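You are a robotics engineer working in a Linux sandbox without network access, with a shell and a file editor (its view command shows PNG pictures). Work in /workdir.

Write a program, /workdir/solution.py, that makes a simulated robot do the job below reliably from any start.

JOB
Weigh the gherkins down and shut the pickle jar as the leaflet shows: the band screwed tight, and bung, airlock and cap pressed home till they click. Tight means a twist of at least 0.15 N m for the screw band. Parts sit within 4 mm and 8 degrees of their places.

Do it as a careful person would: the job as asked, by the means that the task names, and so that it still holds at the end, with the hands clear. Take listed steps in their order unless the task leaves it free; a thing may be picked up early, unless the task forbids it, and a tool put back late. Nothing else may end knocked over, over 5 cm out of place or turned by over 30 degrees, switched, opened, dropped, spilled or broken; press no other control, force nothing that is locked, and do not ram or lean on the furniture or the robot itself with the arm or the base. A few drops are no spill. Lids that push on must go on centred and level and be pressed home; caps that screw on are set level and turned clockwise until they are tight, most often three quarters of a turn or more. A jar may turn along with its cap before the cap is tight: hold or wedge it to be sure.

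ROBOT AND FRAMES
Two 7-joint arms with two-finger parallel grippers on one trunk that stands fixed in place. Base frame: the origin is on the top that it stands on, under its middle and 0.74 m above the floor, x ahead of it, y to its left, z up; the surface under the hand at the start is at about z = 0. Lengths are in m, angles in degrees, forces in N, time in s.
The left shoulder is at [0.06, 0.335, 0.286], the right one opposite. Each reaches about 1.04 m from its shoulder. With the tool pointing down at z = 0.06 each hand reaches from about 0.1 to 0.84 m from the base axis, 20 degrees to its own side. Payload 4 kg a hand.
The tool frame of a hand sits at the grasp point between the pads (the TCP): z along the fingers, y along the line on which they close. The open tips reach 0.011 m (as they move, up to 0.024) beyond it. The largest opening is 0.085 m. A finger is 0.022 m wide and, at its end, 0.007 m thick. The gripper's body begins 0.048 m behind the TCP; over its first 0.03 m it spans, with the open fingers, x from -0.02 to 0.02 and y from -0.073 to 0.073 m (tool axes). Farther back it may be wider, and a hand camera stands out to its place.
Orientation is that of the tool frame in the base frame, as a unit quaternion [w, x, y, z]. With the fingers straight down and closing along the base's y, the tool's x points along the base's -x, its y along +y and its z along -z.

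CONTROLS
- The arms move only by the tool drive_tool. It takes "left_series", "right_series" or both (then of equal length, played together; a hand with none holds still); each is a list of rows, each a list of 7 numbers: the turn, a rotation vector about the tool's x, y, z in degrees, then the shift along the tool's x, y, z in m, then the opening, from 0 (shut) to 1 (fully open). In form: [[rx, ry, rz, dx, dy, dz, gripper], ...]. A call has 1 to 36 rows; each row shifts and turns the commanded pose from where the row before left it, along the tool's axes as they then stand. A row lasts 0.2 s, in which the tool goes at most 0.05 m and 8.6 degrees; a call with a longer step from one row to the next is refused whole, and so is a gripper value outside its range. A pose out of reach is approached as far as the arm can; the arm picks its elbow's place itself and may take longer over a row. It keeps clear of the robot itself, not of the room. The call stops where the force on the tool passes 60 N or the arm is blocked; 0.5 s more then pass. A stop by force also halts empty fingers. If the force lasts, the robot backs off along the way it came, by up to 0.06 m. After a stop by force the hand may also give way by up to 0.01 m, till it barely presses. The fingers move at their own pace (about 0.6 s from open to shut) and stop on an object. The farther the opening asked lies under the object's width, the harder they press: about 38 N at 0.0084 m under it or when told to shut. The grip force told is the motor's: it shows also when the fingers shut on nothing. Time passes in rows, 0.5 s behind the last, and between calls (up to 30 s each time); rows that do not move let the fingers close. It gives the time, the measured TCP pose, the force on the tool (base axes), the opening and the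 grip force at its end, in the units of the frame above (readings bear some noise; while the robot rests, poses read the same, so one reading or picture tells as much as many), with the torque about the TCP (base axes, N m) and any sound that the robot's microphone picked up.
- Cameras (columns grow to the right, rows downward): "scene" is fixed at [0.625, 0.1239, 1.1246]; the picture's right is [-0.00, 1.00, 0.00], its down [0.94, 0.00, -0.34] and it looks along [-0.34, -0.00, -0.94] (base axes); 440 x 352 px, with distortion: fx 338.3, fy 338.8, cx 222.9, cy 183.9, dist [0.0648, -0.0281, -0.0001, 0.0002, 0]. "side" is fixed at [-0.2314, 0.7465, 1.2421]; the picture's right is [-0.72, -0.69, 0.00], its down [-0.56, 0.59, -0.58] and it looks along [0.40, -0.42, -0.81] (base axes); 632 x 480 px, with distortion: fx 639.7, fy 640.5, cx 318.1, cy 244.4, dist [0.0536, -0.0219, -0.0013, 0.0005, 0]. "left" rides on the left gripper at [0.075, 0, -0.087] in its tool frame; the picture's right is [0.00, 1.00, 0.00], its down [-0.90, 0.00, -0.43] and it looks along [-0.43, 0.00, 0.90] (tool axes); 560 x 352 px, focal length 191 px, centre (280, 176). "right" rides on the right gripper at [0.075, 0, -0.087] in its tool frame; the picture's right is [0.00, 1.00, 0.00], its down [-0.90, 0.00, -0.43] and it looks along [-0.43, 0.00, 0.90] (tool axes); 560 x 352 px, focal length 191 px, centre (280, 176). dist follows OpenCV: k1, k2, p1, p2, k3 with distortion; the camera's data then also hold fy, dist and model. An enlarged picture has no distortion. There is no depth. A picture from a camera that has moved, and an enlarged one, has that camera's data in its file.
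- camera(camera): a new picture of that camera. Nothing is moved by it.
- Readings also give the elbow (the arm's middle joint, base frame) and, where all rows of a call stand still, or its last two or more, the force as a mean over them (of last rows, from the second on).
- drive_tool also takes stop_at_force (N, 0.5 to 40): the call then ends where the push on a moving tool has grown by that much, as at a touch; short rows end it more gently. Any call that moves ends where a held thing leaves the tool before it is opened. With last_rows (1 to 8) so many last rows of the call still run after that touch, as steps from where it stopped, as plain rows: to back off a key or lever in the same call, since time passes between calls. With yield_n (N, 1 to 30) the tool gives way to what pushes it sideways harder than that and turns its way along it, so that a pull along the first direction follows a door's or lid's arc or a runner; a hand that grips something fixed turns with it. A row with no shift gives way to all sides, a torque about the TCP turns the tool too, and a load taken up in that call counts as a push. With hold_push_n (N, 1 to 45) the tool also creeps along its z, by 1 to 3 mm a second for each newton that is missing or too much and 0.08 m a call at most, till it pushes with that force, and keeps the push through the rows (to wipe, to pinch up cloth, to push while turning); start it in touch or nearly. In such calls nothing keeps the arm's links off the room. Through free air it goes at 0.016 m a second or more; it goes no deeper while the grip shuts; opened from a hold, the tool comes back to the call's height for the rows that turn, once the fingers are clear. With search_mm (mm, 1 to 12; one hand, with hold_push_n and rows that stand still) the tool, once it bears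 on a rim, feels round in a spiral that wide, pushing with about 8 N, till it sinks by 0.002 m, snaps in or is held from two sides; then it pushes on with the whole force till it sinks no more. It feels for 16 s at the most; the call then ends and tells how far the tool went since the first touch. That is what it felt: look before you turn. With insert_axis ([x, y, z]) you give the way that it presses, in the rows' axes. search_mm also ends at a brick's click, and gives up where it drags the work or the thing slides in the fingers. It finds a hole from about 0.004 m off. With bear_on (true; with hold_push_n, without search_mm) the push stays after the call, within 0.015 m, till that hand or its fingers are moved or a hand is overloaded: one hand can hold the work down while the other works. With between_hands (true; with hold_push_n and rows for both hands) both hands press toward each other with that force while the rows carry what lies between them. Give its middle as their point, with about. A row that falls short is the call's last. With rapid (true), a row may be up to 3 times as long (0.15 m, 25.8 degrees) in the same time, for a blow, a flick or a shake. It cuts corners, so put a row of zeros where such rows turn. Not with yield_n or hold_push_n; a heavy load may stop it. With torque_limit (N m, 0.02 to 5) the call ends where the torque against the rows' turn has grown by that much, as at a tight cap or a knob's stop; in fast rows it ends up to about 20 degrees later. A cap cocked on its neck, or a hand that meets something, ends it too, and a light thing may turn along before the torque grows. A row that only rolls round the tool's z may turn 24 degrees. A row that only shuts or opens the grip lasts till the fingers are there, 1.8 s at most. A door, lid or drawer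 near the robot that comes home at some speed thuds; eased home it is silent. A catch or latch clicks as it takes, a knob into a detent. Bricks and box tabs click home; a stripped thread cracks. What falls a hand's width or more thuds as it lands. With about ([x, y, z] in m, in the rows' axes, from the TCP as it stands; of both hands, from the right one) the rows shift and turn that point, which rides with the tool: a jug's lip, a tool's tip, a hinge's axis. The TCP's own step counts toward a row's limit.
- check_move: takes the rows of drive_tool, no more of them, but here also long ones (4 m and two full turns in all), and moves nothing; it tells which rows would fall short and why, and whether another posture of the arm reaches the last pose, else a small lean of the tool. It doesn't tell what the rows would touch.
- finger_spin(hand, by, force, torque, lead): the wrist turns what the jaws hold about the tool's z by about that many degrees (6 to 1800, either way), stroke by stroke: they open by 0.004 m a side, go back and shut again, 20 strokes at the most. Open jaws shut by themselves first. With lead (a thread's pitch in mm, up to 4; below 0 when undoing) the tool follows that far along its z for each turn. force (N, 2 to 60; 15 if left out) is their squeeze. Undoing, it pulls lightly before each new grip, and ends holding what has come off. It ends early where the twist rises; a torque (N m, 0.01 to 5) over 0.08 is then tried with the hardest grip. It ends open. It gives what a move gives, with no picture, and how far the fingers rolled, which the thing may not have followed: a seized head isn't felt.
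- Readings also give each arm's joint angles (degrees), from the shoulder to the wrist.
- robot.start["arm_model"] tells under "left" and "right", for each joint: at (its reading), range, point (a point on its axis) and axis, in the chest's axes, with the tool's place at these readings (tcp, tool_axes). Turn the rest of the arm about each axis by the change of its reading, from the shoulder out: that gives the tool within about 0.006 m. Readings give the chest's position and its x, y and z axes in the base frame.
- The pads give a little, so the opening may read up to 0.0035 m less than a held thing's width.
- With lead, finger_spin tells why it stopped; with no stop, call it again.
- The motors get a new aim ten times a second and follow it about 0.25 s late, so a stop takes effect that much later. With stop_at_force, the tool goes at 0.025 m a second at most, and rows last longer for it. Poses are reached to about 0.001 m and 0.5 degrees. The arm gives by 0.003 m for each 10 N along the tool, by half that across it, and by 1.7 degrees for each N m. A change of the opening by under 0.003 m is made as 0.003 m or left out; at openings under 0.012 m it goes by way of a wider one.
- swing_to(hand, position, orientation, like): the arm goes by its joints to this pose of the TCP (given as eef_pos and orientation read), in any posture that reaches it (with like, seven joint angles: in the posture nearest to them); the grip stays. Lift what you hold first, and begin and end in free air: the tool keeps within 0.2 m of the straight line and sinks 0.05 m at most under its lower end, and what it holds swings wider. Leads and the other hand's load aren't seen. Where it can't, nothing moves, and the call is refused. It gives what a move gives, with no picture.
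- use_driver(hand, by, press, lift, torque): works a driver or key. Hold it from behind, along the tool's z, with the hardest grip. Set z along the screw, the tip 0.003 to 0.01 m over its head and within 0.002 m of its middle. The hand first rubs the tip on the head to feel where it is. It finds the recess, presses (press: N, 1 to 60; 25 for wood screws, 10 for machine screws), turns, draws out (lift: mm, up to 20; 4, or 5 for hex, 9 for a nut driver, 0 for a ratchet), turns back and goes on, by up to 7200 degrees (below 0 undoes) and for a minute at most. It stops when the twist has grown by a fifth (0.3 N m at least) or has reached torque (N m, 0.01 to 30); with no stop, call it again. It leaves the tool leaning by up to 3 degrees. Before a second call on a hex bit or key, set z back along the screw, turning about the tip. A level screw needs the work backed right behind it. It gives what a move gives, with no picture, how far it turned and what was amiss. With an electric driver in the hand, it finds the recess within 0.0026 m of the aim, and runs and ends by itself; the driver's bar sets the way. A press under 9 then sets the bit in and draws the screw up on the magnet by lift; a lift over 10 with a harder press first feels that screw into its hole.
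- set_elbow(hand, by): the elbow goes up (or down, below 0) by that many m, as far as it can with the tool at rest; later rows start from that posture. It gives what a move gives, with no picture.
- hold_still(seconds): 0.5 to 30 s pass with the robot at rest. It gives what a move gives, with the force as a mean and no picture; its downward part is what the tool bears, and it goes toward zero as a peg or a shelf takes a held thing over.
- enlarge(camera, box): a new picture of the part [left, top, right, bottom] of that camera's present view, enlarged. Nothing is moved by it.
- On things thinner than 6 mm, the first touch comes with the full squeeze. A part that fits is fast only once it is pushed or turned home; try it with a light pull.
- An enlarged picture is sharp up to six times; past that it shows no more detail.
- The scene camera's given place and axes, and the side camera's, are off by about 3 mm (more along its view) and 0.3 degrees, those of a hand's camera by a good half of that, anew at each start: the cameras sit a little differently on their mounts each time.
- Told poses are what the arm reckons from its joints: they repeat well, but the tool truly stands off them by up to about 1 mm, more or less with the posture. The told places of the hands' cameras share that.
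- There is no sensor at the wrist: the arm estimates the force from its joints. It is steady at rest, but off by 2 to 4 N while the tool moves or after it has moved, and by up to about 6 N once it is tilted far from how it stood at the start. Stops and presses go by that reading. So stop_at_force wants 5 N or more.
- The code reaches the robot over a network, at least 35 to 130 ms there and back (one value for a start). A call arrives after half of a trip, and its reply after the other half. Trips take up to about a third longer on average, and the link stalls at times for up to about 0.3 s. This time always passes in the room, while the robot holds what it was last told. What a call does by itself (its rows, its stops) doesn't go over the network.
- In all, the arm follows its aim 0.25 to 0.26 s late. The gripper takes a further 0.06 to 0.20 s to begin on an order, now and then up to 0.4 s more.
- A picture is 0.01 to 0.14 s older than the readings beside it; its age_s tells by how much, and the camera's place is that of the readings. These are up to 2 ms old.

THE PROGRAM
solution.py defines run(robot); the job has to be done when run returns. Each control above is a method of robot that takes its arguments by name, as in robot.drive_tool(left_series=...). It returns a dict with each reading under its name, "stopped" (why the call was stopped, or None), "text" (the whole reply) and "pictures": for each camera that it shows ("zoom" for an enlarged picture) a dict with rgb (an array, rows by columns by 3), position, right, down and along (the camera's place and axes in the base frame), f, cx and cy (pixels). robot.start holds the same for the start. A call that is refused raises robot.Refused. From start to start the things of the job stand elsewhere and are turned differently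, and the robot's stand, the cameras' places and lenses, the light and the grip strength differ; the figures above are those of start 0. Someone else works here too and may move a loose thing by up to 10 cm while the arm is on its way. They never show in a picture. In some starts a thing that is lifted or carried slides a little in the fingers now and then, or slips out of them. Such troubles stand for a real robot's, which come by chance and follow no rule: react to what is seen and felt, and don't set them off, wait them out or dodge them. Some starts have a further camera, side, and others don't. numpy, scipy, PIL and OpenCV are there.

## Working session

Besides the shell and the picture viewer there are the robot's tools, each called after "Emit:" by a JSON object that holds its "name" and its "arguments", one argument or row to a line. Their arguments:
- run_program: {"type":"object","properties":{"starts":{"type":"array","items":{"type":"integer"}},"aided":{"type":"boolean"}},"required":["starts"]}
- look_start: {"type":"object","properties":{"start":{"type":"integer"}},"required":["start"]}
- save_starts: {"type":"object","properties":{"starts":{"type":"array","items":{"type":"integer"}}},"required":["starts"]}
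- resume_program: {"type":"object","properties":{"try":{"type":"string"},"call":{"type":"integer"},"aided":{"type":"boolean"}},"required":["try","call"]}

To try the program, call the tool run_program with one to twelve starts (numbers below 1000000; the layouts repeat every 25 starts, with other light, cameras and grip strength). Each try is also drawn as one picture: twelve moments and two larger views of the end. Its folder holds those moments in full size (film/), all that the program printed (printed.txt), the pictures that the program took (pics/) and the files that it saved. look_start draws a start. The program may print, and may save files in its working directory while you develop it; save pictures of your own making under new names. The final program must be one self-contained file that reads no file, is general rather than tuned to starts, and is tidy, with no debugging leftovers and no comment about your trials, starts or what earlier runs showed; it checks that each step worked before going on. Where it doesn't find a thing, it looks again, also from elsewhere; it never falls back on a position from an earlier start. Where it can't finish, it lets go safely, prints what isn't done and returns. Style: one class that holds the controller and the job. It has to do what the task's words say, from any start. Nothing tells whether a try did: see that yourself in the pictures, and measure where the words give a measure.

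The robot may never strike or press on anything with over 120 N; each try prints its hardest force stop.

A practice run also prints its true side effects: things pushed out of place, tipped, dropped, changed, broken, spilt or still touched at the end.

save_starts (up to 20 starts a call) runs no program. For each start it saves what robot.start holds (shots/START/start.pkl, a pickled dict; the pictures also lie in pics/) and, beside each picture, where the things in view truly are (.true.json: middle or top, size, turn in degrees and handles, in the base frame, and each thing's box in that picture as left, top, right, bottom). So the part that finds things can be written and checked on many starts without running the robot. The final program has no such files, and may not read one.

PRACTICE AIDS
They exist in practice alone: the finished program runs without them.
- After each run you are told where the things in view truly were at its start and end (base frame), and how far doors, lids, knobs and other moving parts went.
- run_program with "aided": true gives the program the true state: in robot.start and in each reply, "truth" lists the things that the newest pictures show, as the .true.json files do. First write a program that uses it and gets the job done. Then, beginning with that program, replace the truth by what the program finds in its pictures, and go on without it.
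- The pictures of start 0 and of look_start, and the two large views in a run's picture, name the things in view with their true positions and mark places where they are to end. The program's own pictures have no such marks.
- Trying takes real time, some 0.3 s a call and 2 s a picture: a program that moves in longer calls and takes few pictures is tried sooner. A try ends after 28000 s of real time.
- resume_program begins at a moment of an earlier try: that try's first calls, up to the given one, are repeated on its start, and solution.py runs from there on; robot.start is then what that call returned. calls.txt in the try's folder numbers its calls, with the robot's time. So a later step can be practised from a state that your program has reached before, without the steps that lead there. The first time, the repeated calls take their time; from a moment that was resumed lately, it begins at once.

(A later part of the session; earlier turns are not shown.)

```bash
        for cost, hand, grasp in [choice for choice in choices if grasps.fits[choice[2]]][:60]:
            if len(plans) >= 12 or (plans and cost > min(plans)[0]):
                break
            _, costs = self.seat_choices(hand, name, np.linalg.inv(grasps.tool[grasp]), grasps.width[grasp])
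            plans += [(cost + costs[0], hand, grasp)] if len(costs) else []
        return min(plans, default=None)

    def pick(self, name):
        """Takes a loose part after a close look; tells whether the grasp lets it be fitted."""
        grasps, wrong, seen, barred = GRASPS[kind_of(name)], [], False, []
        for _ in range(12):
            if name not in self.loose:
                self.search(name, wrong)
            choices = [choice for choice in self.grasp_choices(name, self.loose[name]) if choice[1:] not in barred]
            if not choices:
                raise RuntimeError(f"the {name} cannot be reached")
            plan = self.plan(name, choices)
            _, hand, grasp = plan or choices[0]
            goal = self.loose[name] @ grasps.tool[grasp]
            offset = between(self.tool(hand), goal @ shift(z=-STAND_OFF))
            near = seen and np.linalg.norm(offset[:3]) < 0.04 and np.linalg.norm(offset[3:]) < 35
            self.grip(hand, grasps.width[grasp] + 0.014 if near else FULL_OPENING)
            if not self.travel(hand, goal @ shift(z=-STAND_OFF)):
                barred.append((hand, grasp))
            elif not near:
                seen = self.measure(hand, name)
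                if not seen:
                    wrong.append(self.loose[name])
                    self.search(name, wrong)
            elif self.take(hand, name, goal, grasps.width[grasp]):
                return plan is not None
            else:
                seen = False
        raise RuntimeError(f"the {name} could not be picked up")

    def close_on(self, hand, goal, width, squeeze=0.02):
        """Goes down to a grasp and shuts the fingers; backs out and says so unless they hold what was meant."""
        self.move(hand, goal @ shift(z=-0.03), stop_at_force=8)
        if self.feel(hand, goal) < 0.0025:
            self.grip(hand, max(width - squeeze, 0))
            if -0.0045 < self.readings[hand + "_opening"] - width < 0.003:
                return True
            self.grip(hand, width + 0.014)
        self.move(hand, goal @ shift(z=-STAND_OFF))
        return False

    def take(self, hand, name, goal, width):
        if not self.close_on(hand, goal, width, 0.003 if name == "bung" else 0.02):
            return False
        lay = self.loose.pop(name)
        self.held = SimpleNamespace(hand=hand, name=name, width=width, pose=np.linalg.inv(self.tool(hand)) @ lay)
        self.move(hand, shift(z=0.03) @ self.tool(hand), 0.01)
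        if self.measure_hold():
            return True
        self.feel(hand, goal)
        self.let_go(0.014)
        self.loose[name] = lay
        return False

    def let_go(self, room):
        """Opens the hand a little and backs it out; gives the pose in which the part was left."""
        hand, kind = self.held.hand, kind_of(self.held.name)
        pose = self.tool(hand) @ self.held.pose
        self.grip(hand, self.held.width + (0.02 if kind == "cup" else room))
        self.held = None
        away = self.tool(hand) @ shift(z=-0.05) if kind == "cup" else shift(z=0.05) @ self.tool(hand)
        self.move(hand, away, 0.01)
        return pose

    def put_aside(self, for_regrasp):
        """Lays the part on a free spot of the table; for a regrasp, on one from which it can be fitted."""
        hand, name, kind = self.held.hand, self.held.name, kind_of(self.held.name)
        spots = np.vstack([circle(shift(*self.built["jar"][:2, 3]), radius) for radius in (0.17, 0.21, 0.25, 0.29)])
        others = cKDTree(np.vstack([apply(pose, CLOUDS[kind_of(other)])[:, :2]
                                    for other, pose in {**self.loose, **self.built}.items()]))
        room = others.query(spots[:, :2])[0] - RADII[kind]
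        poses = np.array([shift(*place) @ spin @ RESTS[kind][0][0] for place in spots for spin in spins(12)])
        costs = np.repeat(np.where((room > 0.005) & (spots[:, 0] > 0.14), 300 * np.maximum(0.04 - room, 0), np.inf), 12)
        tools = poses @ np.linalg.inv(self.held.pose)
        order, _ = self.easiest(hand, np.stack([tools, shift(z=0.05) @ tools], 1), costs, gap=0.001,
                                opening=self.held.width + 0.014)
        plans = [self.plan(name, self.grasp_choices(name, poses[index])) if for_regrasp else (0,)
                 for index in order[:80:4]]
        for _, index in sorted((plan[0], index) for plan, index in zip(plans, order[::4]) if plan):
            if self.travel(hand, shift(z=0.05) @ tools[index]):
                if self.measure_hold():
                    self.feel(hand, shift(z=-0.002) @ poses[index] @ np.linalg.inv(self.held.pose))
                self.let_go(0.014)
                self.loose[name] = poses[index]
                return
        raise RuntimeError(f"there is no free place for the {name}")

    # ------------------------------------------------------------ fitting

    def lower(self, name):
        """Sets the held part into its seat; tells whether it is still in the hand and has gone in."""
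        hand, seat = self.held.hand, SEATS[kind_of(name)]
        for aside in ((0, 0), (0, 0), (1, 0), (-0.5, 0.9), (-0.5, -0.9)):
            order, _ = self.seat_choices(hand, name, self.held.pose, self.held.width)
            if not len(order):
                return False

            def tool_at(height):
                offset = shift(aside[0] * MM, aside[1] * MM, height - seat.home)
                return offset @ self.seats(name)[order[0]] @ np.linalg.inv(self.held.pose)

            self.sight_jar(hand, tool_at(seat.entry))
            if not self.travel(hand, tool_at(seat.entry + 0.025)) or not self.measure_hold():
                return False
            self.move(hand, tool_at(seat.entry + 0.012), stop_at_force=10)
            self.settle(hand, tool_at(seat.entry + 0.005))
            self.feel(hand, tool_at(seat.home - 0.002))
            if (self.tool(hand) @ self.held.pose)[2, 3] < seat.landed:
                return True
            self.move(hand, tool_at(seat.entry + 0.025), 0.01)
            if not self.measure_hold():
                return False
        return False

    def inspect(self, hand, name, expected):
        """Looks at a part that was left on the jar; gives its pose, or None if it is not there."""
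        kind = kind_of(name)
        self.grip(hand, FULL_OPENING)
        centre = shift(*expected[:2, 3], max(expected[2, 3], 0.172))
        tools = [self.tool(hand)] if lean(self.tool(hand)) > 145 else spins(12) @ TOOL_DOWN
        for distances in ((0.16, 0.19, 0.22), (0.26, 0.3)):
            if self.look_at(hand, centre, 0.066, tools, distances):
                view = self.zoom(hand, circle(centre, 0.066), 0.01)
                if kind not in ("lid", "band"):
                    self.sight(without(view, [(SHAPES[kind], expected)]), (1, 1, 0.5, 0, 0, 1 * ("band" in self.built)))
                pose, support = self.refine(view, kind, expected, (2, 2, 2, 2, 2, 3 * (kind in ("weight", "band"))))
                if support > LEAST_SUPPORT:
                    return pose
            tools = spins(12) @ TOOL_DOWN
        return None

    def sits(self, name, pose):
        """Whether a part in this pose is level and as deep and as central in its seat as it has to be."""
        seat = SEATS[kind_of(name)]
        seats = self.seats(name)
        nearest = seats[np.argmax(seats[:, :, 0] @ pose[:, 0])]
        turned = abs(wrap(heading(pose[:, 0]) - heading(nearest[:, 0]))) if kind_of(name) == "weight" else 0
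        return apart(pose, nearest) < 0.003 and lean(pose) < 4 and turned < 5 and pose[2, 3] < seat.home + 0.003

    def press(self, hand, name):
        """Presses a push fit home with the finger tips; tells whether it clicked."""
        face, opening = PUSH_FITS[name]
        top = shift(*self.built[SEATS[name].on][:2, 3], SEATS[name].home + face)
        tools = top @ spins() @ TOOL_DOWN @ shift(z=-tip_reach(opening))
        order, _ = self.easiest(hand, np.stack([shift(z=0.02) @ tools, tools], 1), opening=opening, fingers=False)
        self.grip(hand, opening)
        if not len(order) or not self.travel(hand, shift(z=0.025) @ tools[order[0]]):
            return False
        goal, clicks = tools[order[0]], self.clicks
        self.settle(hand, shift(z=0.012) @ goal)
        self.feel(hand, shift(z=-0.002) @ goal)
        for push in (22, 36):
            self.drive(hand, np.zeros((8, 6)), hold_push_n=push)
            if self.clicks > clicks:
                break
        for _ in range(2):
            self.move(hand, shift(z=0.03) @ goal, 0.01)
        return self.clicks > clicks

    def fit_part(self, name):
        """Picks a part up, sets it in its seat and checks it, starting over as often as makes sense."""
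        kind = kind_of(name)
        for _ in range(7):
            if not self.pick(name):
                self.put_aside(for_regrasp=True)
                continue
            hand, clicks = self.held.hand, self.clicks
            if not self.lower(name):
                if self.measure_hold():
                    self.put_aside(for_regrasp=True)
                else:
                    self.loose[name] = shift(*self.let_go(0.014)[:2, 3])
                    self.search(name, [])
                continue
            left = self.let_go(0.005 if kind in ("weight", "seal", "float") else 0.012)
            expected = shift(*left[:2, 3], SEATS[kind].home) @ rot(2, heading(left[:, 0]))
            clicked = kind not in PUSH_FITS or self.press(hand, name) or self.clicks > clicks
            pose = self.inspect(hand, name, expected)
            if pose is None:
                self.loose[name] = shift(*expected[:2, 3])
                self.search(name, [])
            elif clicked and self.sits(name, pose):
                self.built[name] = shift(*pose[:2, 3], SEATS[kind].home) @ rot(2, heading(pose[:, 0]))
                return
            else:
                self.loose[name] = pose
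        raise RuntimeError(f"the {name} would not go into its place")

    def plan_stroke(self):
        """The hand, the grasp on a lug and the angle of the longest clockwise stroke of the band."""
        grasps = [spin @ pinch(shift(0.062, 0, 0.03) @ flip, 0.012, 0) for spin in spins(2) for flip in spins(2)]
        strokes = []
        for hand in HANDS:
            gaps = self.clearance(hand, opening=0.03, fingers=False)
            for grasp in grasps:
                tools = self.built["band"] @ rot(2, -np.arange(-10, 240, 10)) @ grasp
                joints = arm_joints(hand, tools)
                able = (joint_room(joints) > 3) & (gaps(joints) > 0.01)
                able &= joint_room(arm_joints(hand, shift(z=STAND_OFF) @ tools)) > 0
                able[1:] &= np.abs(np.diff(joints, axis=0)).max(1) < 60
                angle = 10 * np.argmin(np.r_[able, False]) - 20
                moving = np.abs(self.joints(hand) - PARKED)[:6].max() > 3
                strokes.append((angle + 100 * moving * (angle > 60), angle, hand, grasp))
        return max(strokes, key=lambda stroke: stroke[0])[1:]

    def twist(self, hand, most):
        """Turns the held band clockwise along its thread; gives the angle and whether it became tight."""
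        centre, start = self.built["band"][:3, 3], self.tool(hand)

        def wrench():
            arm = (self.tool(hand)[:3, 3] - centre) * [1, 1, 0]
            torque = np.cross(arm, self.force(hand))[2] + self.readings[hand + "_wrist_torque"][2]
            return self.force(hand) - idle, arm / np.linalg.norm(arm), torque

        idle = self.force(hand)
        torques, turned, high = [wrench()[2]], 0, 0
        while turned < most and high < 2:
            angle = 4 if high else 8
            step = between(start, shift(*centre) @ rot(2, -angle / 2) @ shift(*-centre)
                           @ shift(z=-BAND_LEAD * angle / 720) @ start)
            push, outward, _ = wrench()
            strained = np.array([push @ outward, push[2]])
            relief = (strained - np.clip(strained, -3, 3)) * [0.04, 0.08] * MM
            step[:3] += self.tool(hand)[:3, :3].T @ (relief[0] * outward + [0, 0, relief[1]])
            free = self.drive(hand, [step, step])
            turned += angle
            torques.append(wrench()[2])
            high = high + 1 if not free or torques[-1] - min(np.median(torques), torques[0] + 0.25) > 0.4 else 0
        step = shift(*centre) @ rot(2, 1.5 * (high > 0)) @ shift(*-centre) @ self.tool(hand)
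        self.move(hand, step)
        return heading(start[:, 1]) - heading(self.tool(hand)[:, 1]), high >= 2

    def tighten(self):
        """Screws the band down stroke by stroke until the twist rises, and checks that it has sunk."""
        for _ in range(14):
            most, hand, grasp = self.plan_stroke()
            if most < 20 or not self.travel(hand, shift(z=0.05) @ self.built["band"] @ grasp):
                break
            self.grip(hand, 0.026)
            if self.close_on(hand, self.built["band"] @ grasp, 0.012):
                angle, tight = self.twist(hand, most)
                self.built["band"] = self.built["band"] @ rot(2, -angle)
                self.grip(hand, 0.024)
                self.move(hand, shift(z=0.05) @ self.tool(hand), 0.01)
            else:
                tight = False
            pose = self.inspect(hand, "band", self.built["band"])
            if pose is None:
                self.sight_jar(hand, self.tool(hand))
                continue
            self.built["band"] = shift(*pose[:3, 3]) @ rot(2, heading(pose[:, 0]))
            if tight and pose[2, 3] < BAND_DOWN and lean(pose) < 3:
                return
        raise RuntimeError("the band could not be screwed tight")

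    # ------------------------------------------------------------ the whole job

    def work(self):
        for hand in HANDS:
            self.swing(hand, PARKED)
            self.grip(hand, FULL_OPENING)
        self.survey()
        for name in STEPS:
            self.fit_part(name)
            if name == "band":
                self.tighten()
            self.done.append(name)

    def clear_away(self):
        """Lays down what is still held and takes both hands out of the way."""
        if self.held:
            self.put_aside(for_regrasp=False)
        for hand in HANDS:
            self.park(hand)

    def run(self):
        for task in (self.work, self.clear_away):
            try:
                task()
            except (RuntimeError, self.robot.Refused) as trouble:
                print("Stopped:", trouble)
        left = [name for name in STEPS if name not in self.done]
        print("Not done: " + ", ".join(left) if left else "The gherkins are weighed down and the jar is shut.")


def run(robot):
    PickleJarJob(robot).run()
E
cat >> src/c_parts.py <<'E'
SEARCH_ORDER = ("jar", "band", "seal", "cap", "rack", "cross", "lid", "grid", "bung", "float", "weight 1", "weight 2",
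                "cup")
LEAST_SCORE = {**dict.fromkeys(RESTS, 0.33), "cross": 0.18, "float": 0.15, "cup": 0.18}
LEAST_SUPPORT = 0.45
STAND_OFF = 0.075
E
cat > dev/wrap.py <<'E'


# ======== DEV ONLY
import sys, json, time, traceback, pickle
from PIL import Image
_out=sys.stdout; _log=open('log.txt','w',buffering=1)
np.set_printoptions(precision=1,suppress=True,linewidth=200)
J=PickleJarJob; D=SimpleNamespace(n=0,pic=0,truth={},job=None,depth=0,t0=time.process_time(),start={})
NAMES={'pressing grid':'grid','rubber seal':'seal','jar lid':'lid','screw band':'band','rubber bung':'bung','airlock cup':'cup','airlock float':'float','airlock cap':'cap','seal holder':'cross','airlock holder':'rack','pickle jar':'jar','leaflet':'leaflet','marble weight':'weight'}
def L(*a): print(f"{D.n:4d}",' '*D.depth,*a,file=_log)
def P(p): return 'None' if p is None else f"({p[0,3]*1e3:.1f},{p[1,3]*1e3:.1f},{p[2,3]*1e3:.1f} y{heading(p[:,0]):.0f} t{lean(p):.1f})"
def TR(k): return ' '.join(f"T({t['centre'][0]*1e3:.0f},{t['centre'][1]*1e3:.0f},{t['centre'][2]*1e3:.0f} f{t['foot_top_z'][0]*1e3:.0f} y{t['yaw']:.0f} t{t['tilt']})" for t in D.truth.get(k,[]))
def F(x):
    if isinstance(x,np.ndarray) and x.shape==(4,4): return P(x)
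    if isinstance(x,(float,np.floating)): return f"{x:.4g}"
    if isinstance(x,tuple): return '('+','.join(map(F,x))+')'
    if isinstance(x,(str,int,bool,np.bool_,np.integer,type(None))): return str(x)
    return '.'
_call=J.call
def call(s,control,**a):
    D.job=s
    try: r=_call(s,control,**a)
    except s.robot.Refused as e: D.n+=1; L('REFUSED',control,str(e)[:200]); raise
    D.n+=1
    if r.get('truth') and control in('enlarge','camera'):
        D.truth={}
        for t in r['truth']: D.truth.setdefault(NAMES[t['name']],[]).append(t)
    ex=[l[:150] for l in r['text'].split('\n') if not l.startswith(('left','right','chest','t:','taken','stopped in row')) and 'of its own' not in l and control!='enlarge']
    if r['stopped'] and 'as much as was asked' not in r['stopped']: ex.append(r['stopped'][:200])
    if ex: L('  >>',control,ex)
    if control=='enlarge':
        D.pic=D.n; pic=r['pictures']['zoom']; Image.fromarray(pic['rgb']).save(f'v{D.n}.png',compress_level=1)
        json.dump({**{k:(v.tolist() if hasattr(v,'tolist') else v) for k,v in pic.items() if k!='rgb'},'tool':{h:s.tool(h).tolist() for h in HANDS},'q':{h:s.joints(h).tolist() for h in HANDS},'w':{h:s.readings[h+'_opening'] for h in HANDS},'cal':s.camera_error[a['camera']].tolist(),'truth':r.get('truth'),'held':s.held and [s.held.name,s.held.pose.tolist()],'built':{k:v.tolist() for k,v in s.built.items()},'loose':{k:v.tolist() for k,v in s.loose.items()}},open(f'v{D.n}.json','w'))
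    if control in('drive_tool','swing_to'):
        h=a.get('hand') or [k for k in a if k.endswith('series')][0][:-7]
        L('   .',control[:5],h[0],P(s.tool(h)),'F',s.force(h),'w%.1f'%(s.readings[h+'_opening']*1e3),'STOP' if r['stopped'] else '',np.round(s.joints(h)).astype(int) if control=='swing_to' else 'Mz%.2f'%s.readings[h+'_wrist_torque'][2])
    return r
J.call=call
_fit=fit
def fit(views,model,frame,doubt):
    m,su=_fit(views,model,frame,doubt); L('   f v%d'%D.pic,doubt,'su %.2f'%su,between(frame,m@frame)*[1e3,1e3,1e3,1,1,1]); return m,su
def hook(name,after=None):
    f=getattr(J,name)
    def g(s,*a,**k):
        if name in('fit_part','tighten'): pickle.dump({k:v for k,v in vars(s).items() if k not in('robot','readings')},open(f'state{D.n}.pkl','wb'))
        if name in('fit_part','pick','lower','search','put_aside','press','tighten','twist'): L('{',name,*map(F,a))
        D.depth+=1
        try: r=f(s,*a,**k)
        finally: D.depth-=1
        L('=',name,*[x for x in a if isinstance(x,str)],'->',F(r),after(s,*a) if after else ''); return r
    setattr(J,name,g)
for n in('fit_part','pick','lower','put_aside','press','tighten','twist','close_on','calibrate','plan','sits'): hook(n)
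hook('survey',lambda s:' '.join(k+P(v) for k,v in {**s.built,**s.loose}.items()))
hook('search',lambda s,n,w:P(s.loose[n]))
hook('measure',lambda s,h,n:P(s.loose[n])+TR(kind_of(n)))
hook('measure_hold',lambda s:s.held.name+P(s.tool(s.held.hand)@s.held.pose)+TR(kind_of(s.held.name)))
hook('sight',lambda s,*a:P(s.built['jar'])+TR('jar'))
hook('inspect',lambda s,h,n,e:TR(kind_of(n)))
hook('feel',lambda s,*a,**k:P(s.tool(s.held.hand)@s.held.pose) if s.held else '')
_cand=J.candidates
def cand(s,views,name,*a):
    r=_cand(s,views,name,*a); L('   c',name,[(round(sc,2),np.round(p[:2,3]*1e3).tolist()) for sc,p in r[:2]]); return r
J.candidates=cand
_route=J.route
def route(s,h,q):
    r=_route(s,h,q)
    if r is None: L('NO ROUTE',h,s.joints(h),q,s.clearance(h)(np.array([s.joints(h),q]))*1e3)
    return r
J.route=route
def run(robot):
    job=J(robot)
    try: job.run()
    except Exception: traceback.print_exc(file=_log); print(traceback.format_exc()[-500:])
    L('END',job.done,'t',job.readings['t'],'cpu',time.process_time()-D.t0)
E
cat > dev/build.sh <<'E'
#!/bin/bash
cd /workdir; cat src/[a-e]_*.py > solution.py; [ "$1" = dev ] && cat dev/wrap.py >> solution.py; python3 -c "
import ast;ast.parse(open('solution.py').read())"; wc -l solution.py
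E
chmod +x dev/build.sh; dev/build.sh dev
```

```text
1508 solution.py
```

Emit:
{"name": "run_program", "arguments": {
  "starts": [0,1],
  "aided": true
}}

```text
start 0: the program ran to its end; ended at 744 s after 494 calls; force stops 0; side effects: none; picture: runs/021_start0/film.png
truly, at the start (base frame, m): pressing grid middle [0.203, 0.29, 0.018], turned 108.0 degrees; marble weight middle [0.522, 0.323, 0.016], turned -157.0 degrees; marble weight middle [0.287, 0.504, 0.016], turned 6.0 degrees; rubber seal middle [0.162, -0.144, 0.002], turned 178.0 degrees; jar lid middle [0.479, -0.124, 0.013], turned 178.0 degrees; airlock float middle [0.194, 0.18, 0.022], turned 2.0 degrees; screw band middle [0.359, -0.322, 0.023], turned -98.0 degrees; rubber bung middle [0.485, 0.158, 0.011], turned -22.0 degrees; airlock cup middle [0.392, 0.485, 0.018], turned -101.0 degrees; airlock cap middle [0.184, 0.085, 0.012], turned -88.0 degrees; pickle jar middle [0.34, 0.1, 0.088], turned -90.0 degrees; seal holder middle [0.285, -0.07, 0.006], turned -45.0 degrees; leaflet middle [0.68, -0.001, 0.133], turned -94.0 degrees; airlock holder middle [0.43, 0.27, 0.01], turned -90.0 degrees
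truly, at the end (base frame, m): pressing grid middle [0.338, 0.099, 0.144], turned 69.0 degrees; marble weight middle [0.333, 0.072, 0.146], turned -99.0 degrees; marble weight middle [0.342, 0.127, 0.146], turned 82.0 degrees; rubber seal middle [0.339, 0.101, 0.174], turned 170.0 degrees; jar lid middle [0.337, 0.101, 0.18], turned -163.0 degrees; airlock float middle [0.194, 0.18, 0.022], turned 2.0 degrees; screw band middle [0.338, 0.101, 0.181], turned 42.0 degrees; rubber bung middle [0.301, 0.119, 0.194], turned 159.0 degrees; airlock cup middle [0.392, 0.485, 0.018], turned -101.0 degrees; airlock cap middle [0.184, 0.085, 0.012], turned -88.0 degrees
Stopped: the bung was not found
Not done: bung, cup, float, cap

start 1: the program ran to its end; ended at 835 s after 599 calls; force stops 0; side effects: none; picture: runs/021_start1/film.png
truly, at the start (base frame, m): pressing grid middle [0.312, 0.506, 0.018], turned -46.0 degrees; marble weight middle [0.524, 0.259, 0.016], turned 73.0 degrees; marble weight middle [0.189, 0.209, 0.016], turned 34.0 degrees; rubber seal middle [0.224, -0.184, 0.009], turned 79.0 degrees; jar lid middle [0.487, -0.096, 0.013], turned -89.0 degrees; airlock float middle [0.457, 0.359, 0.022], turned -6.0 degrees; screw band middle [0.454, -0.404, 0.023], turned -33.0 degrees; rubber bung middle [0.507, 0.099, 0.011], turned 124.0 degrees; airlock cup middle [0.194, 0.069, 0.018], turned 154.0 degrees; airlock cap middle [0.309, 0.267, 0.012], turned -12.0 degrees; pickle jar middle [0.34, 0.0, 0.088], turned -90.0 degrees; airlock holder middle [0.43, 0.17, 0.01], turned -90.0 degrees; seal holder middle [0.27, -0.162, 0.006], turned -69.0 degrees; leaflet middle [0.683, -0.024, 0.133], turned -87.0 degrees
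truly, at the end (base frame, m): pressing grid middle [0.343, 0.002, 0.144], turned -122.0 degrees; marble weight middle [0.338, -0.026, 0.146], turned -102.0 degrees; marble weight middle [0.348, 0.03, 0.146], turned 79.0 degrees; rubber seal middle [0.343, -0.001, 0.174], turned 122.0 degrees; jar lid middle [0.343, 0.0, 0.18], turned -105.0 degrees; airlock float middle [0.457, 0.359, 0.022], turned -6.0 degrees; screw band middle [0.342, 0.0, 0.181], turned -25.0 degrees; rubber bung middle [0.344, 0.0, 0.191], turned 118.0 degrees; airlock cup middle [0.194, 0.069, 0.018], turned 154.0 degrees; airlock cap middle [0.309, 0.267, 0.012], turned -12.0 degrees
Stopped: the bung would not go into its place
Not done: bung, cup, float, cap
```

```bash
cd /workdir; grep -v "   \. \|   c " runs/021_start1/log.txt | cut -c1-170 | sed -n 1,105p
```

```text
   7       f v7 (2, 2, 2, 0.08, 0.08, 0.08) su 0.86 [ 0.5 -1.5 -1.7 -0.  -0.  -0. ]
   7   = calibrate left -> True 
  18       f v18 (2, 2, 2, 0.08, 0.08, 0.08) su 0.86 [ 2.4 -0.8 -0.7  0.   0.   0.1]
  18   = calibrate right -> True 
  43  = survey -> None jar(340.0,0.0,0.0 y0 t0.0) leaflet(688.0,-28.0,0.0 y-87 t0.0) band(454.0,-404.0,0.0 y149 t0.0) seal(224.0,-184.0,0.0 y0 t0.0) cap(308.0,268.0,0.0 y
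  43  { fit_part grid
  43   { pick grid
  43    = plan grid -> (8.491,left,284) 
  48        f v48 (4, 4, 0.5, 0.3, 0.3, 0) su 0.86 [-0.3 -1.2 -0.2  0.1 -0.2  0. ]
  48    = measure left grid -> True (309.7,506.9,-0.2 y-0 t0.2)T(312,506,18 f0 y-46 t0)
  48    = plan grid -> (5.838,left,308) 
  52     = feel left -> 0.00126 
  53    = close_on left -> True 
  56        f v56 (1, 0.5, 0.4, 0.5, 0.6, 1) su 0.76 [ 0.4  0.3 -0.4  0.  -0.3  0. ]
  56        f v56 (5, 1.5, 5, 3, 8, 3) su 0.74 [ 0.4  0.4 -0.6  0.2 -0.3 -0.1]
  56    = measure_hold -> True grid(310.4,506.7,30.3 y-0 t0.1)T(311,507,48 f30 y-46 t0)
  56   = pick grid -> True 
  56   { lower grid
  59        f v59 (3, 3, 0.5, 0, 0, 0) su 0.81 [-0.3  1.3 -0.9  0.   0.   0. ]
  59    = sight -> True (339.7,1.3,0.0 y0 t0.0)T(340,0,88 f0 y-90 t0)
  62        f v62 (1, 0.5, 0.4, 0.5, 0.6, 1) su 0.73 [-0.3  0.4  0.3 -0.1 -0.   0.1]
  62        f v62 (5, 1.5, 5, 3, 8, 3) su 0.69 [-0.3  0.6  0.4  0.  -0.1  0. ]
  62    = measure_hold -> True grid(339.2,0.9,199.6 y-60 t0.2)T(340,0,218 f200 y-106 t0)
  68    = feel left -> 0.002131 (339.3,0.8,126.0 y-60 t0.2)
  68   = lower grid -> True 
  74        f v74 (1, 1, 0.5, 0, 0, 0) su 0.71 [ 0.1 -0.3 -0.2  0.   0.   0. ]
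  74    = sight -> True (339.8,1.0,0.0 y0 t0.0)T(340,0,88 f0 y-90 t0)
  74       f v74 (2, 2, 2, 2, 2, 0) su 0.95 [ 0.5  0.4  0.1  0.3 -0.2  0. ]
  74   = inspect left grid -> (339.9,1.3,126.1 y-60 t0.4) T(340,0,144 f126 y-106 t0)
  74   = sits grid -> True 
  74  = fit_part grid -> None 
  74  { fit_part weight 1
  74   { pick weight 1
  74    = plan weight 1 -> (13.73,left,8) 
  79        f v79 (4, 4, 0.5, 0.3, 0.3, 7) su 0.84 [ 1.6 -2.4  0.1 -0.1  0.1 -1.3]
  79    = measure left weight 1 -> True (167.8,194.1,0.2 y34 t0.1)T(524,259,16 f0 y73 t0) T(189,209,16 f0 y34 t0)
  79    = plan weight 1 -> (13.34,left,8) 
  83     = feel left -> 0.0004392 
  84    = close_on left -> True 
  87        f v87 (1, 0.5, 0.4, 0.5, 0.6, 1) su 0.61 [-1.2 -0.5  0.   0.2 -0.1 -0. ]
  87        f v87 (5, 1.5, 5, 3, 8, 3) su 0.70 [ 0.3 -1.6  1.6 -2.3 -4.   1.8]
  87    = measure_hold -> True weight 1(166.0,197.0,29.1 y33 t5.0)T(524,259,16 f0 y73 t0) T(190,210,45 f29 y34 t0)
  87   = pick weight 1 -> True 
  87   { lower weight 1
  91        f v91 (3, 3, 0.5, 0, 0, 0) su 0.80 [-0.9 -0.5 -0.6  0.   0.   0. ]
  91    = sight -> True (338.9,0.5,0.0 y0 t0.0)T(340,0,88 f0 y-90 t0)
  94        f v94 (1, 0.5, 0.4, 0.5, 0.6, 1) su 0.68 [ 0.1 -0.  -0.1 -0.1  0.1 -0. ]
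  94        f v94 (5, 1.5, 5, 3, 8, 3) su 0.74 [ 0.4 -0.1 -2.1 -0.3 -0.  -0.3]
  94    = measure_hold -> True weight 1(340.3,1.9,202.1 y93 t0.2)T(524,259,16 f0 y73 t0) T(339,28,218 f198 y94 t5)
 102    = feel left -> 0.004579 (338.6,1.0,132.5 y93 t0.2)
 102   = lower weight 1 -> True 
 108        f v108 (1, 1, 0.5, 0, 0, 0) su 0.68 [ 0.6 -0.4 -0.2  0.   0.   0. ]
 108    = sight -> True (339.5,0.2,0.0 y0 t0.0)T(340,0,88 f0 y-90 t0)
 108       f v108 (2, 2, 2, 2, 2, 3) su 0.86 [ 1.9 -1.4  2.   0.4 -0.6  1.4]
 108   = inspect left weight 1 -> (341.3,-0.2,131.8 y94 t0.7) T(524,259,16 f0 y73 t0) T(338,26,146 f130 y94 t0)
 108   = sits weight 1 -> True 
 108  = fit_part weight 1 -> None 
 108  { fit_part weight 2
 108   { pick weight 2
 108    = plan weight 2 -> (4.656,left,11) 
 113        f v113 (4, 4, 0.5, 0.3, 0.3, 7) su 0.72 [-2.3 -1.3  0.1 -0.1  0.   1.9]
 113        f v113 (4, 4, 0.5, 0.3, 0.3, 7) su 0.73 [ 2.  -0.7  0.1 -0.1  0.  -1.4]
 113        f v113 (4, 4, 0.5, 0.3, 0.3, 7) su 0.22 [-2.8  2.8  0.   0.  -0.  -1. ]
 113    = measure left weight 2 -> True (516.8,233.7,0.1 y73 t0.1)T(524,259,16 f0 y73 t0) T(338,26,146 f130 y94 t0)
 113    = plan weight 2 -> (3.572,left,11) 
 117     = feel left -> 0.0008916 
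 118    = close_on left -> True 
 121        f v121 (1, 0.5, 0.4, 0.5, 0.6, 1) su 0.58 [ 0.2  0.3  0.2 -0.2 -0.1  0.2]
 121        f v121 (5, 1.5, 5, 3, 8, 3) su 0.67 [-0.5 -0.5  1.1 -3.2  0.4  0.2]
 121    = measure_hold -> True weight 2(516.1,232.9,30.3 y73 t3.3)T(524,259,46 f30 y73 t0) T(338,26,146 f130 y94 t0)
 121   = pick weight 2 -> True 
 121   { lower weight 2
 124        f v124 (3, 3, 0.5, 0, 0, 0) su 0.72 [1.7 0.  0.3 0.  0.  0. ]
 124    = sight -> True (341.2,0.2,0.0 y0 t0.0)T(340,0,88 f0 y-90 t0)
 127        f v127 (1, 0.5, 0.4, 0.5, 0.6, 1) su 0.70 [-0.5  0.1  0.   0.  -0.2  0.4]
 127        f v127 (5, 1.5, 5, 3, 8, 3) su 0.68 [-0.5  0.2  0.2  0.4 -0.6  0.5]
 127    = measure_hold -> True weight 2(341.7,-0.4,200.2 y-88 t0.1)T(342,-27,217 f200 y-87 t3) T(338,26,146 f130 y94 t0)
 133    = feel left -> 0.003618 (342.3,-1.7,131.3 y-87 t0.1)
 133   = lower weight 2 -> True 
 139        f v139 (1, 1, 0.5, 0, 0, 0) su 0.65 [-0.  -0.1 -0.2  0.   0.   0. ]
 139    = sight -> True (341.2,0.1,0.0 y0 t0.0)T(340,0,88 f0 y-90 t0)
 139       f v139 (2, 2, 2, 2, 2, 3) su 0.77 [ 0.   2.7 -0.6 -0.6  0.4  0.6]
 139   = inspect left weight 2 -> (341.9,0.9,129.2 y-87 t0.8) T(342,-26,146 f130 y-86 t0) T(337,30,146 f130 y94 t0)
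 139   = sits weight 2 -> True 
 139  = fit_part weight 2 -> None 
 139  { fit_part seal
 139   { pick seal
 139    = plan seal -> (7.828,left,356) 
 144        f v144 (4, 4, 4, 5, 5, 0) su 0.97 [ 1.2  0.6  7.5  2.1 -6.2  0. ]
 144    = measure left seal -> True (225.4,-183.3,7.5 y-0 t6.6)T(224,-184,9 f-3 y79 t7)
 144    = plan seal -> (7.382,left,356) 
 148     = feel left -> 0.0004268 
 149    = close_on left -> True 
 152        f v152 (1, 0.5, 0.4, 0.5, 0.6, 1) su 0.92 [-0.4  0.9  0.1  0.5 -0.6 -0.4]
 152        f v152 (5, 1.5, 5, 3, 8, 3) su 0.92 [-0.7  0.9  0.5  0.7 -0.6 -0. ]
 152    = measure_hold -> True seal(226.1,-182.4,38.1 y0 t7.2)T(225,-183,40 f28 y80 t7)
 152   = pick seal -> True 
 152   { lower seal
 156        f v156 (3, 3, 0.5, 0, 0, 0) su 0.64 [ 0.1  0.8 -0.3  0.   0.   0. ]
 156    = sight -> True (341.3,0.9,0.0 y0 t0.0)T(340,0,88 f0 y-90 t0)
 159        f v159 (1, 0.5, 0.4, 0.5, 0.6, 1) su 0.89 [ 0.1 -0.3 -0.   0.2  0.1  0.1]
 159        f v159 (5, 1.5, 5, 3, 8, 3) su 0.90 [-0.1 -0.3  0.2  0.3  0.1  0.3]
 159    = measure_hold -> True seal(341.3,0.9,199.6 y60 t0.1)T(341,0,201 f199 y137 t0)
 163    = feel left -> 0.004334 (341.0,0.3,174.1 y60 t0.4)
 163   = lower seal -> True 
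```

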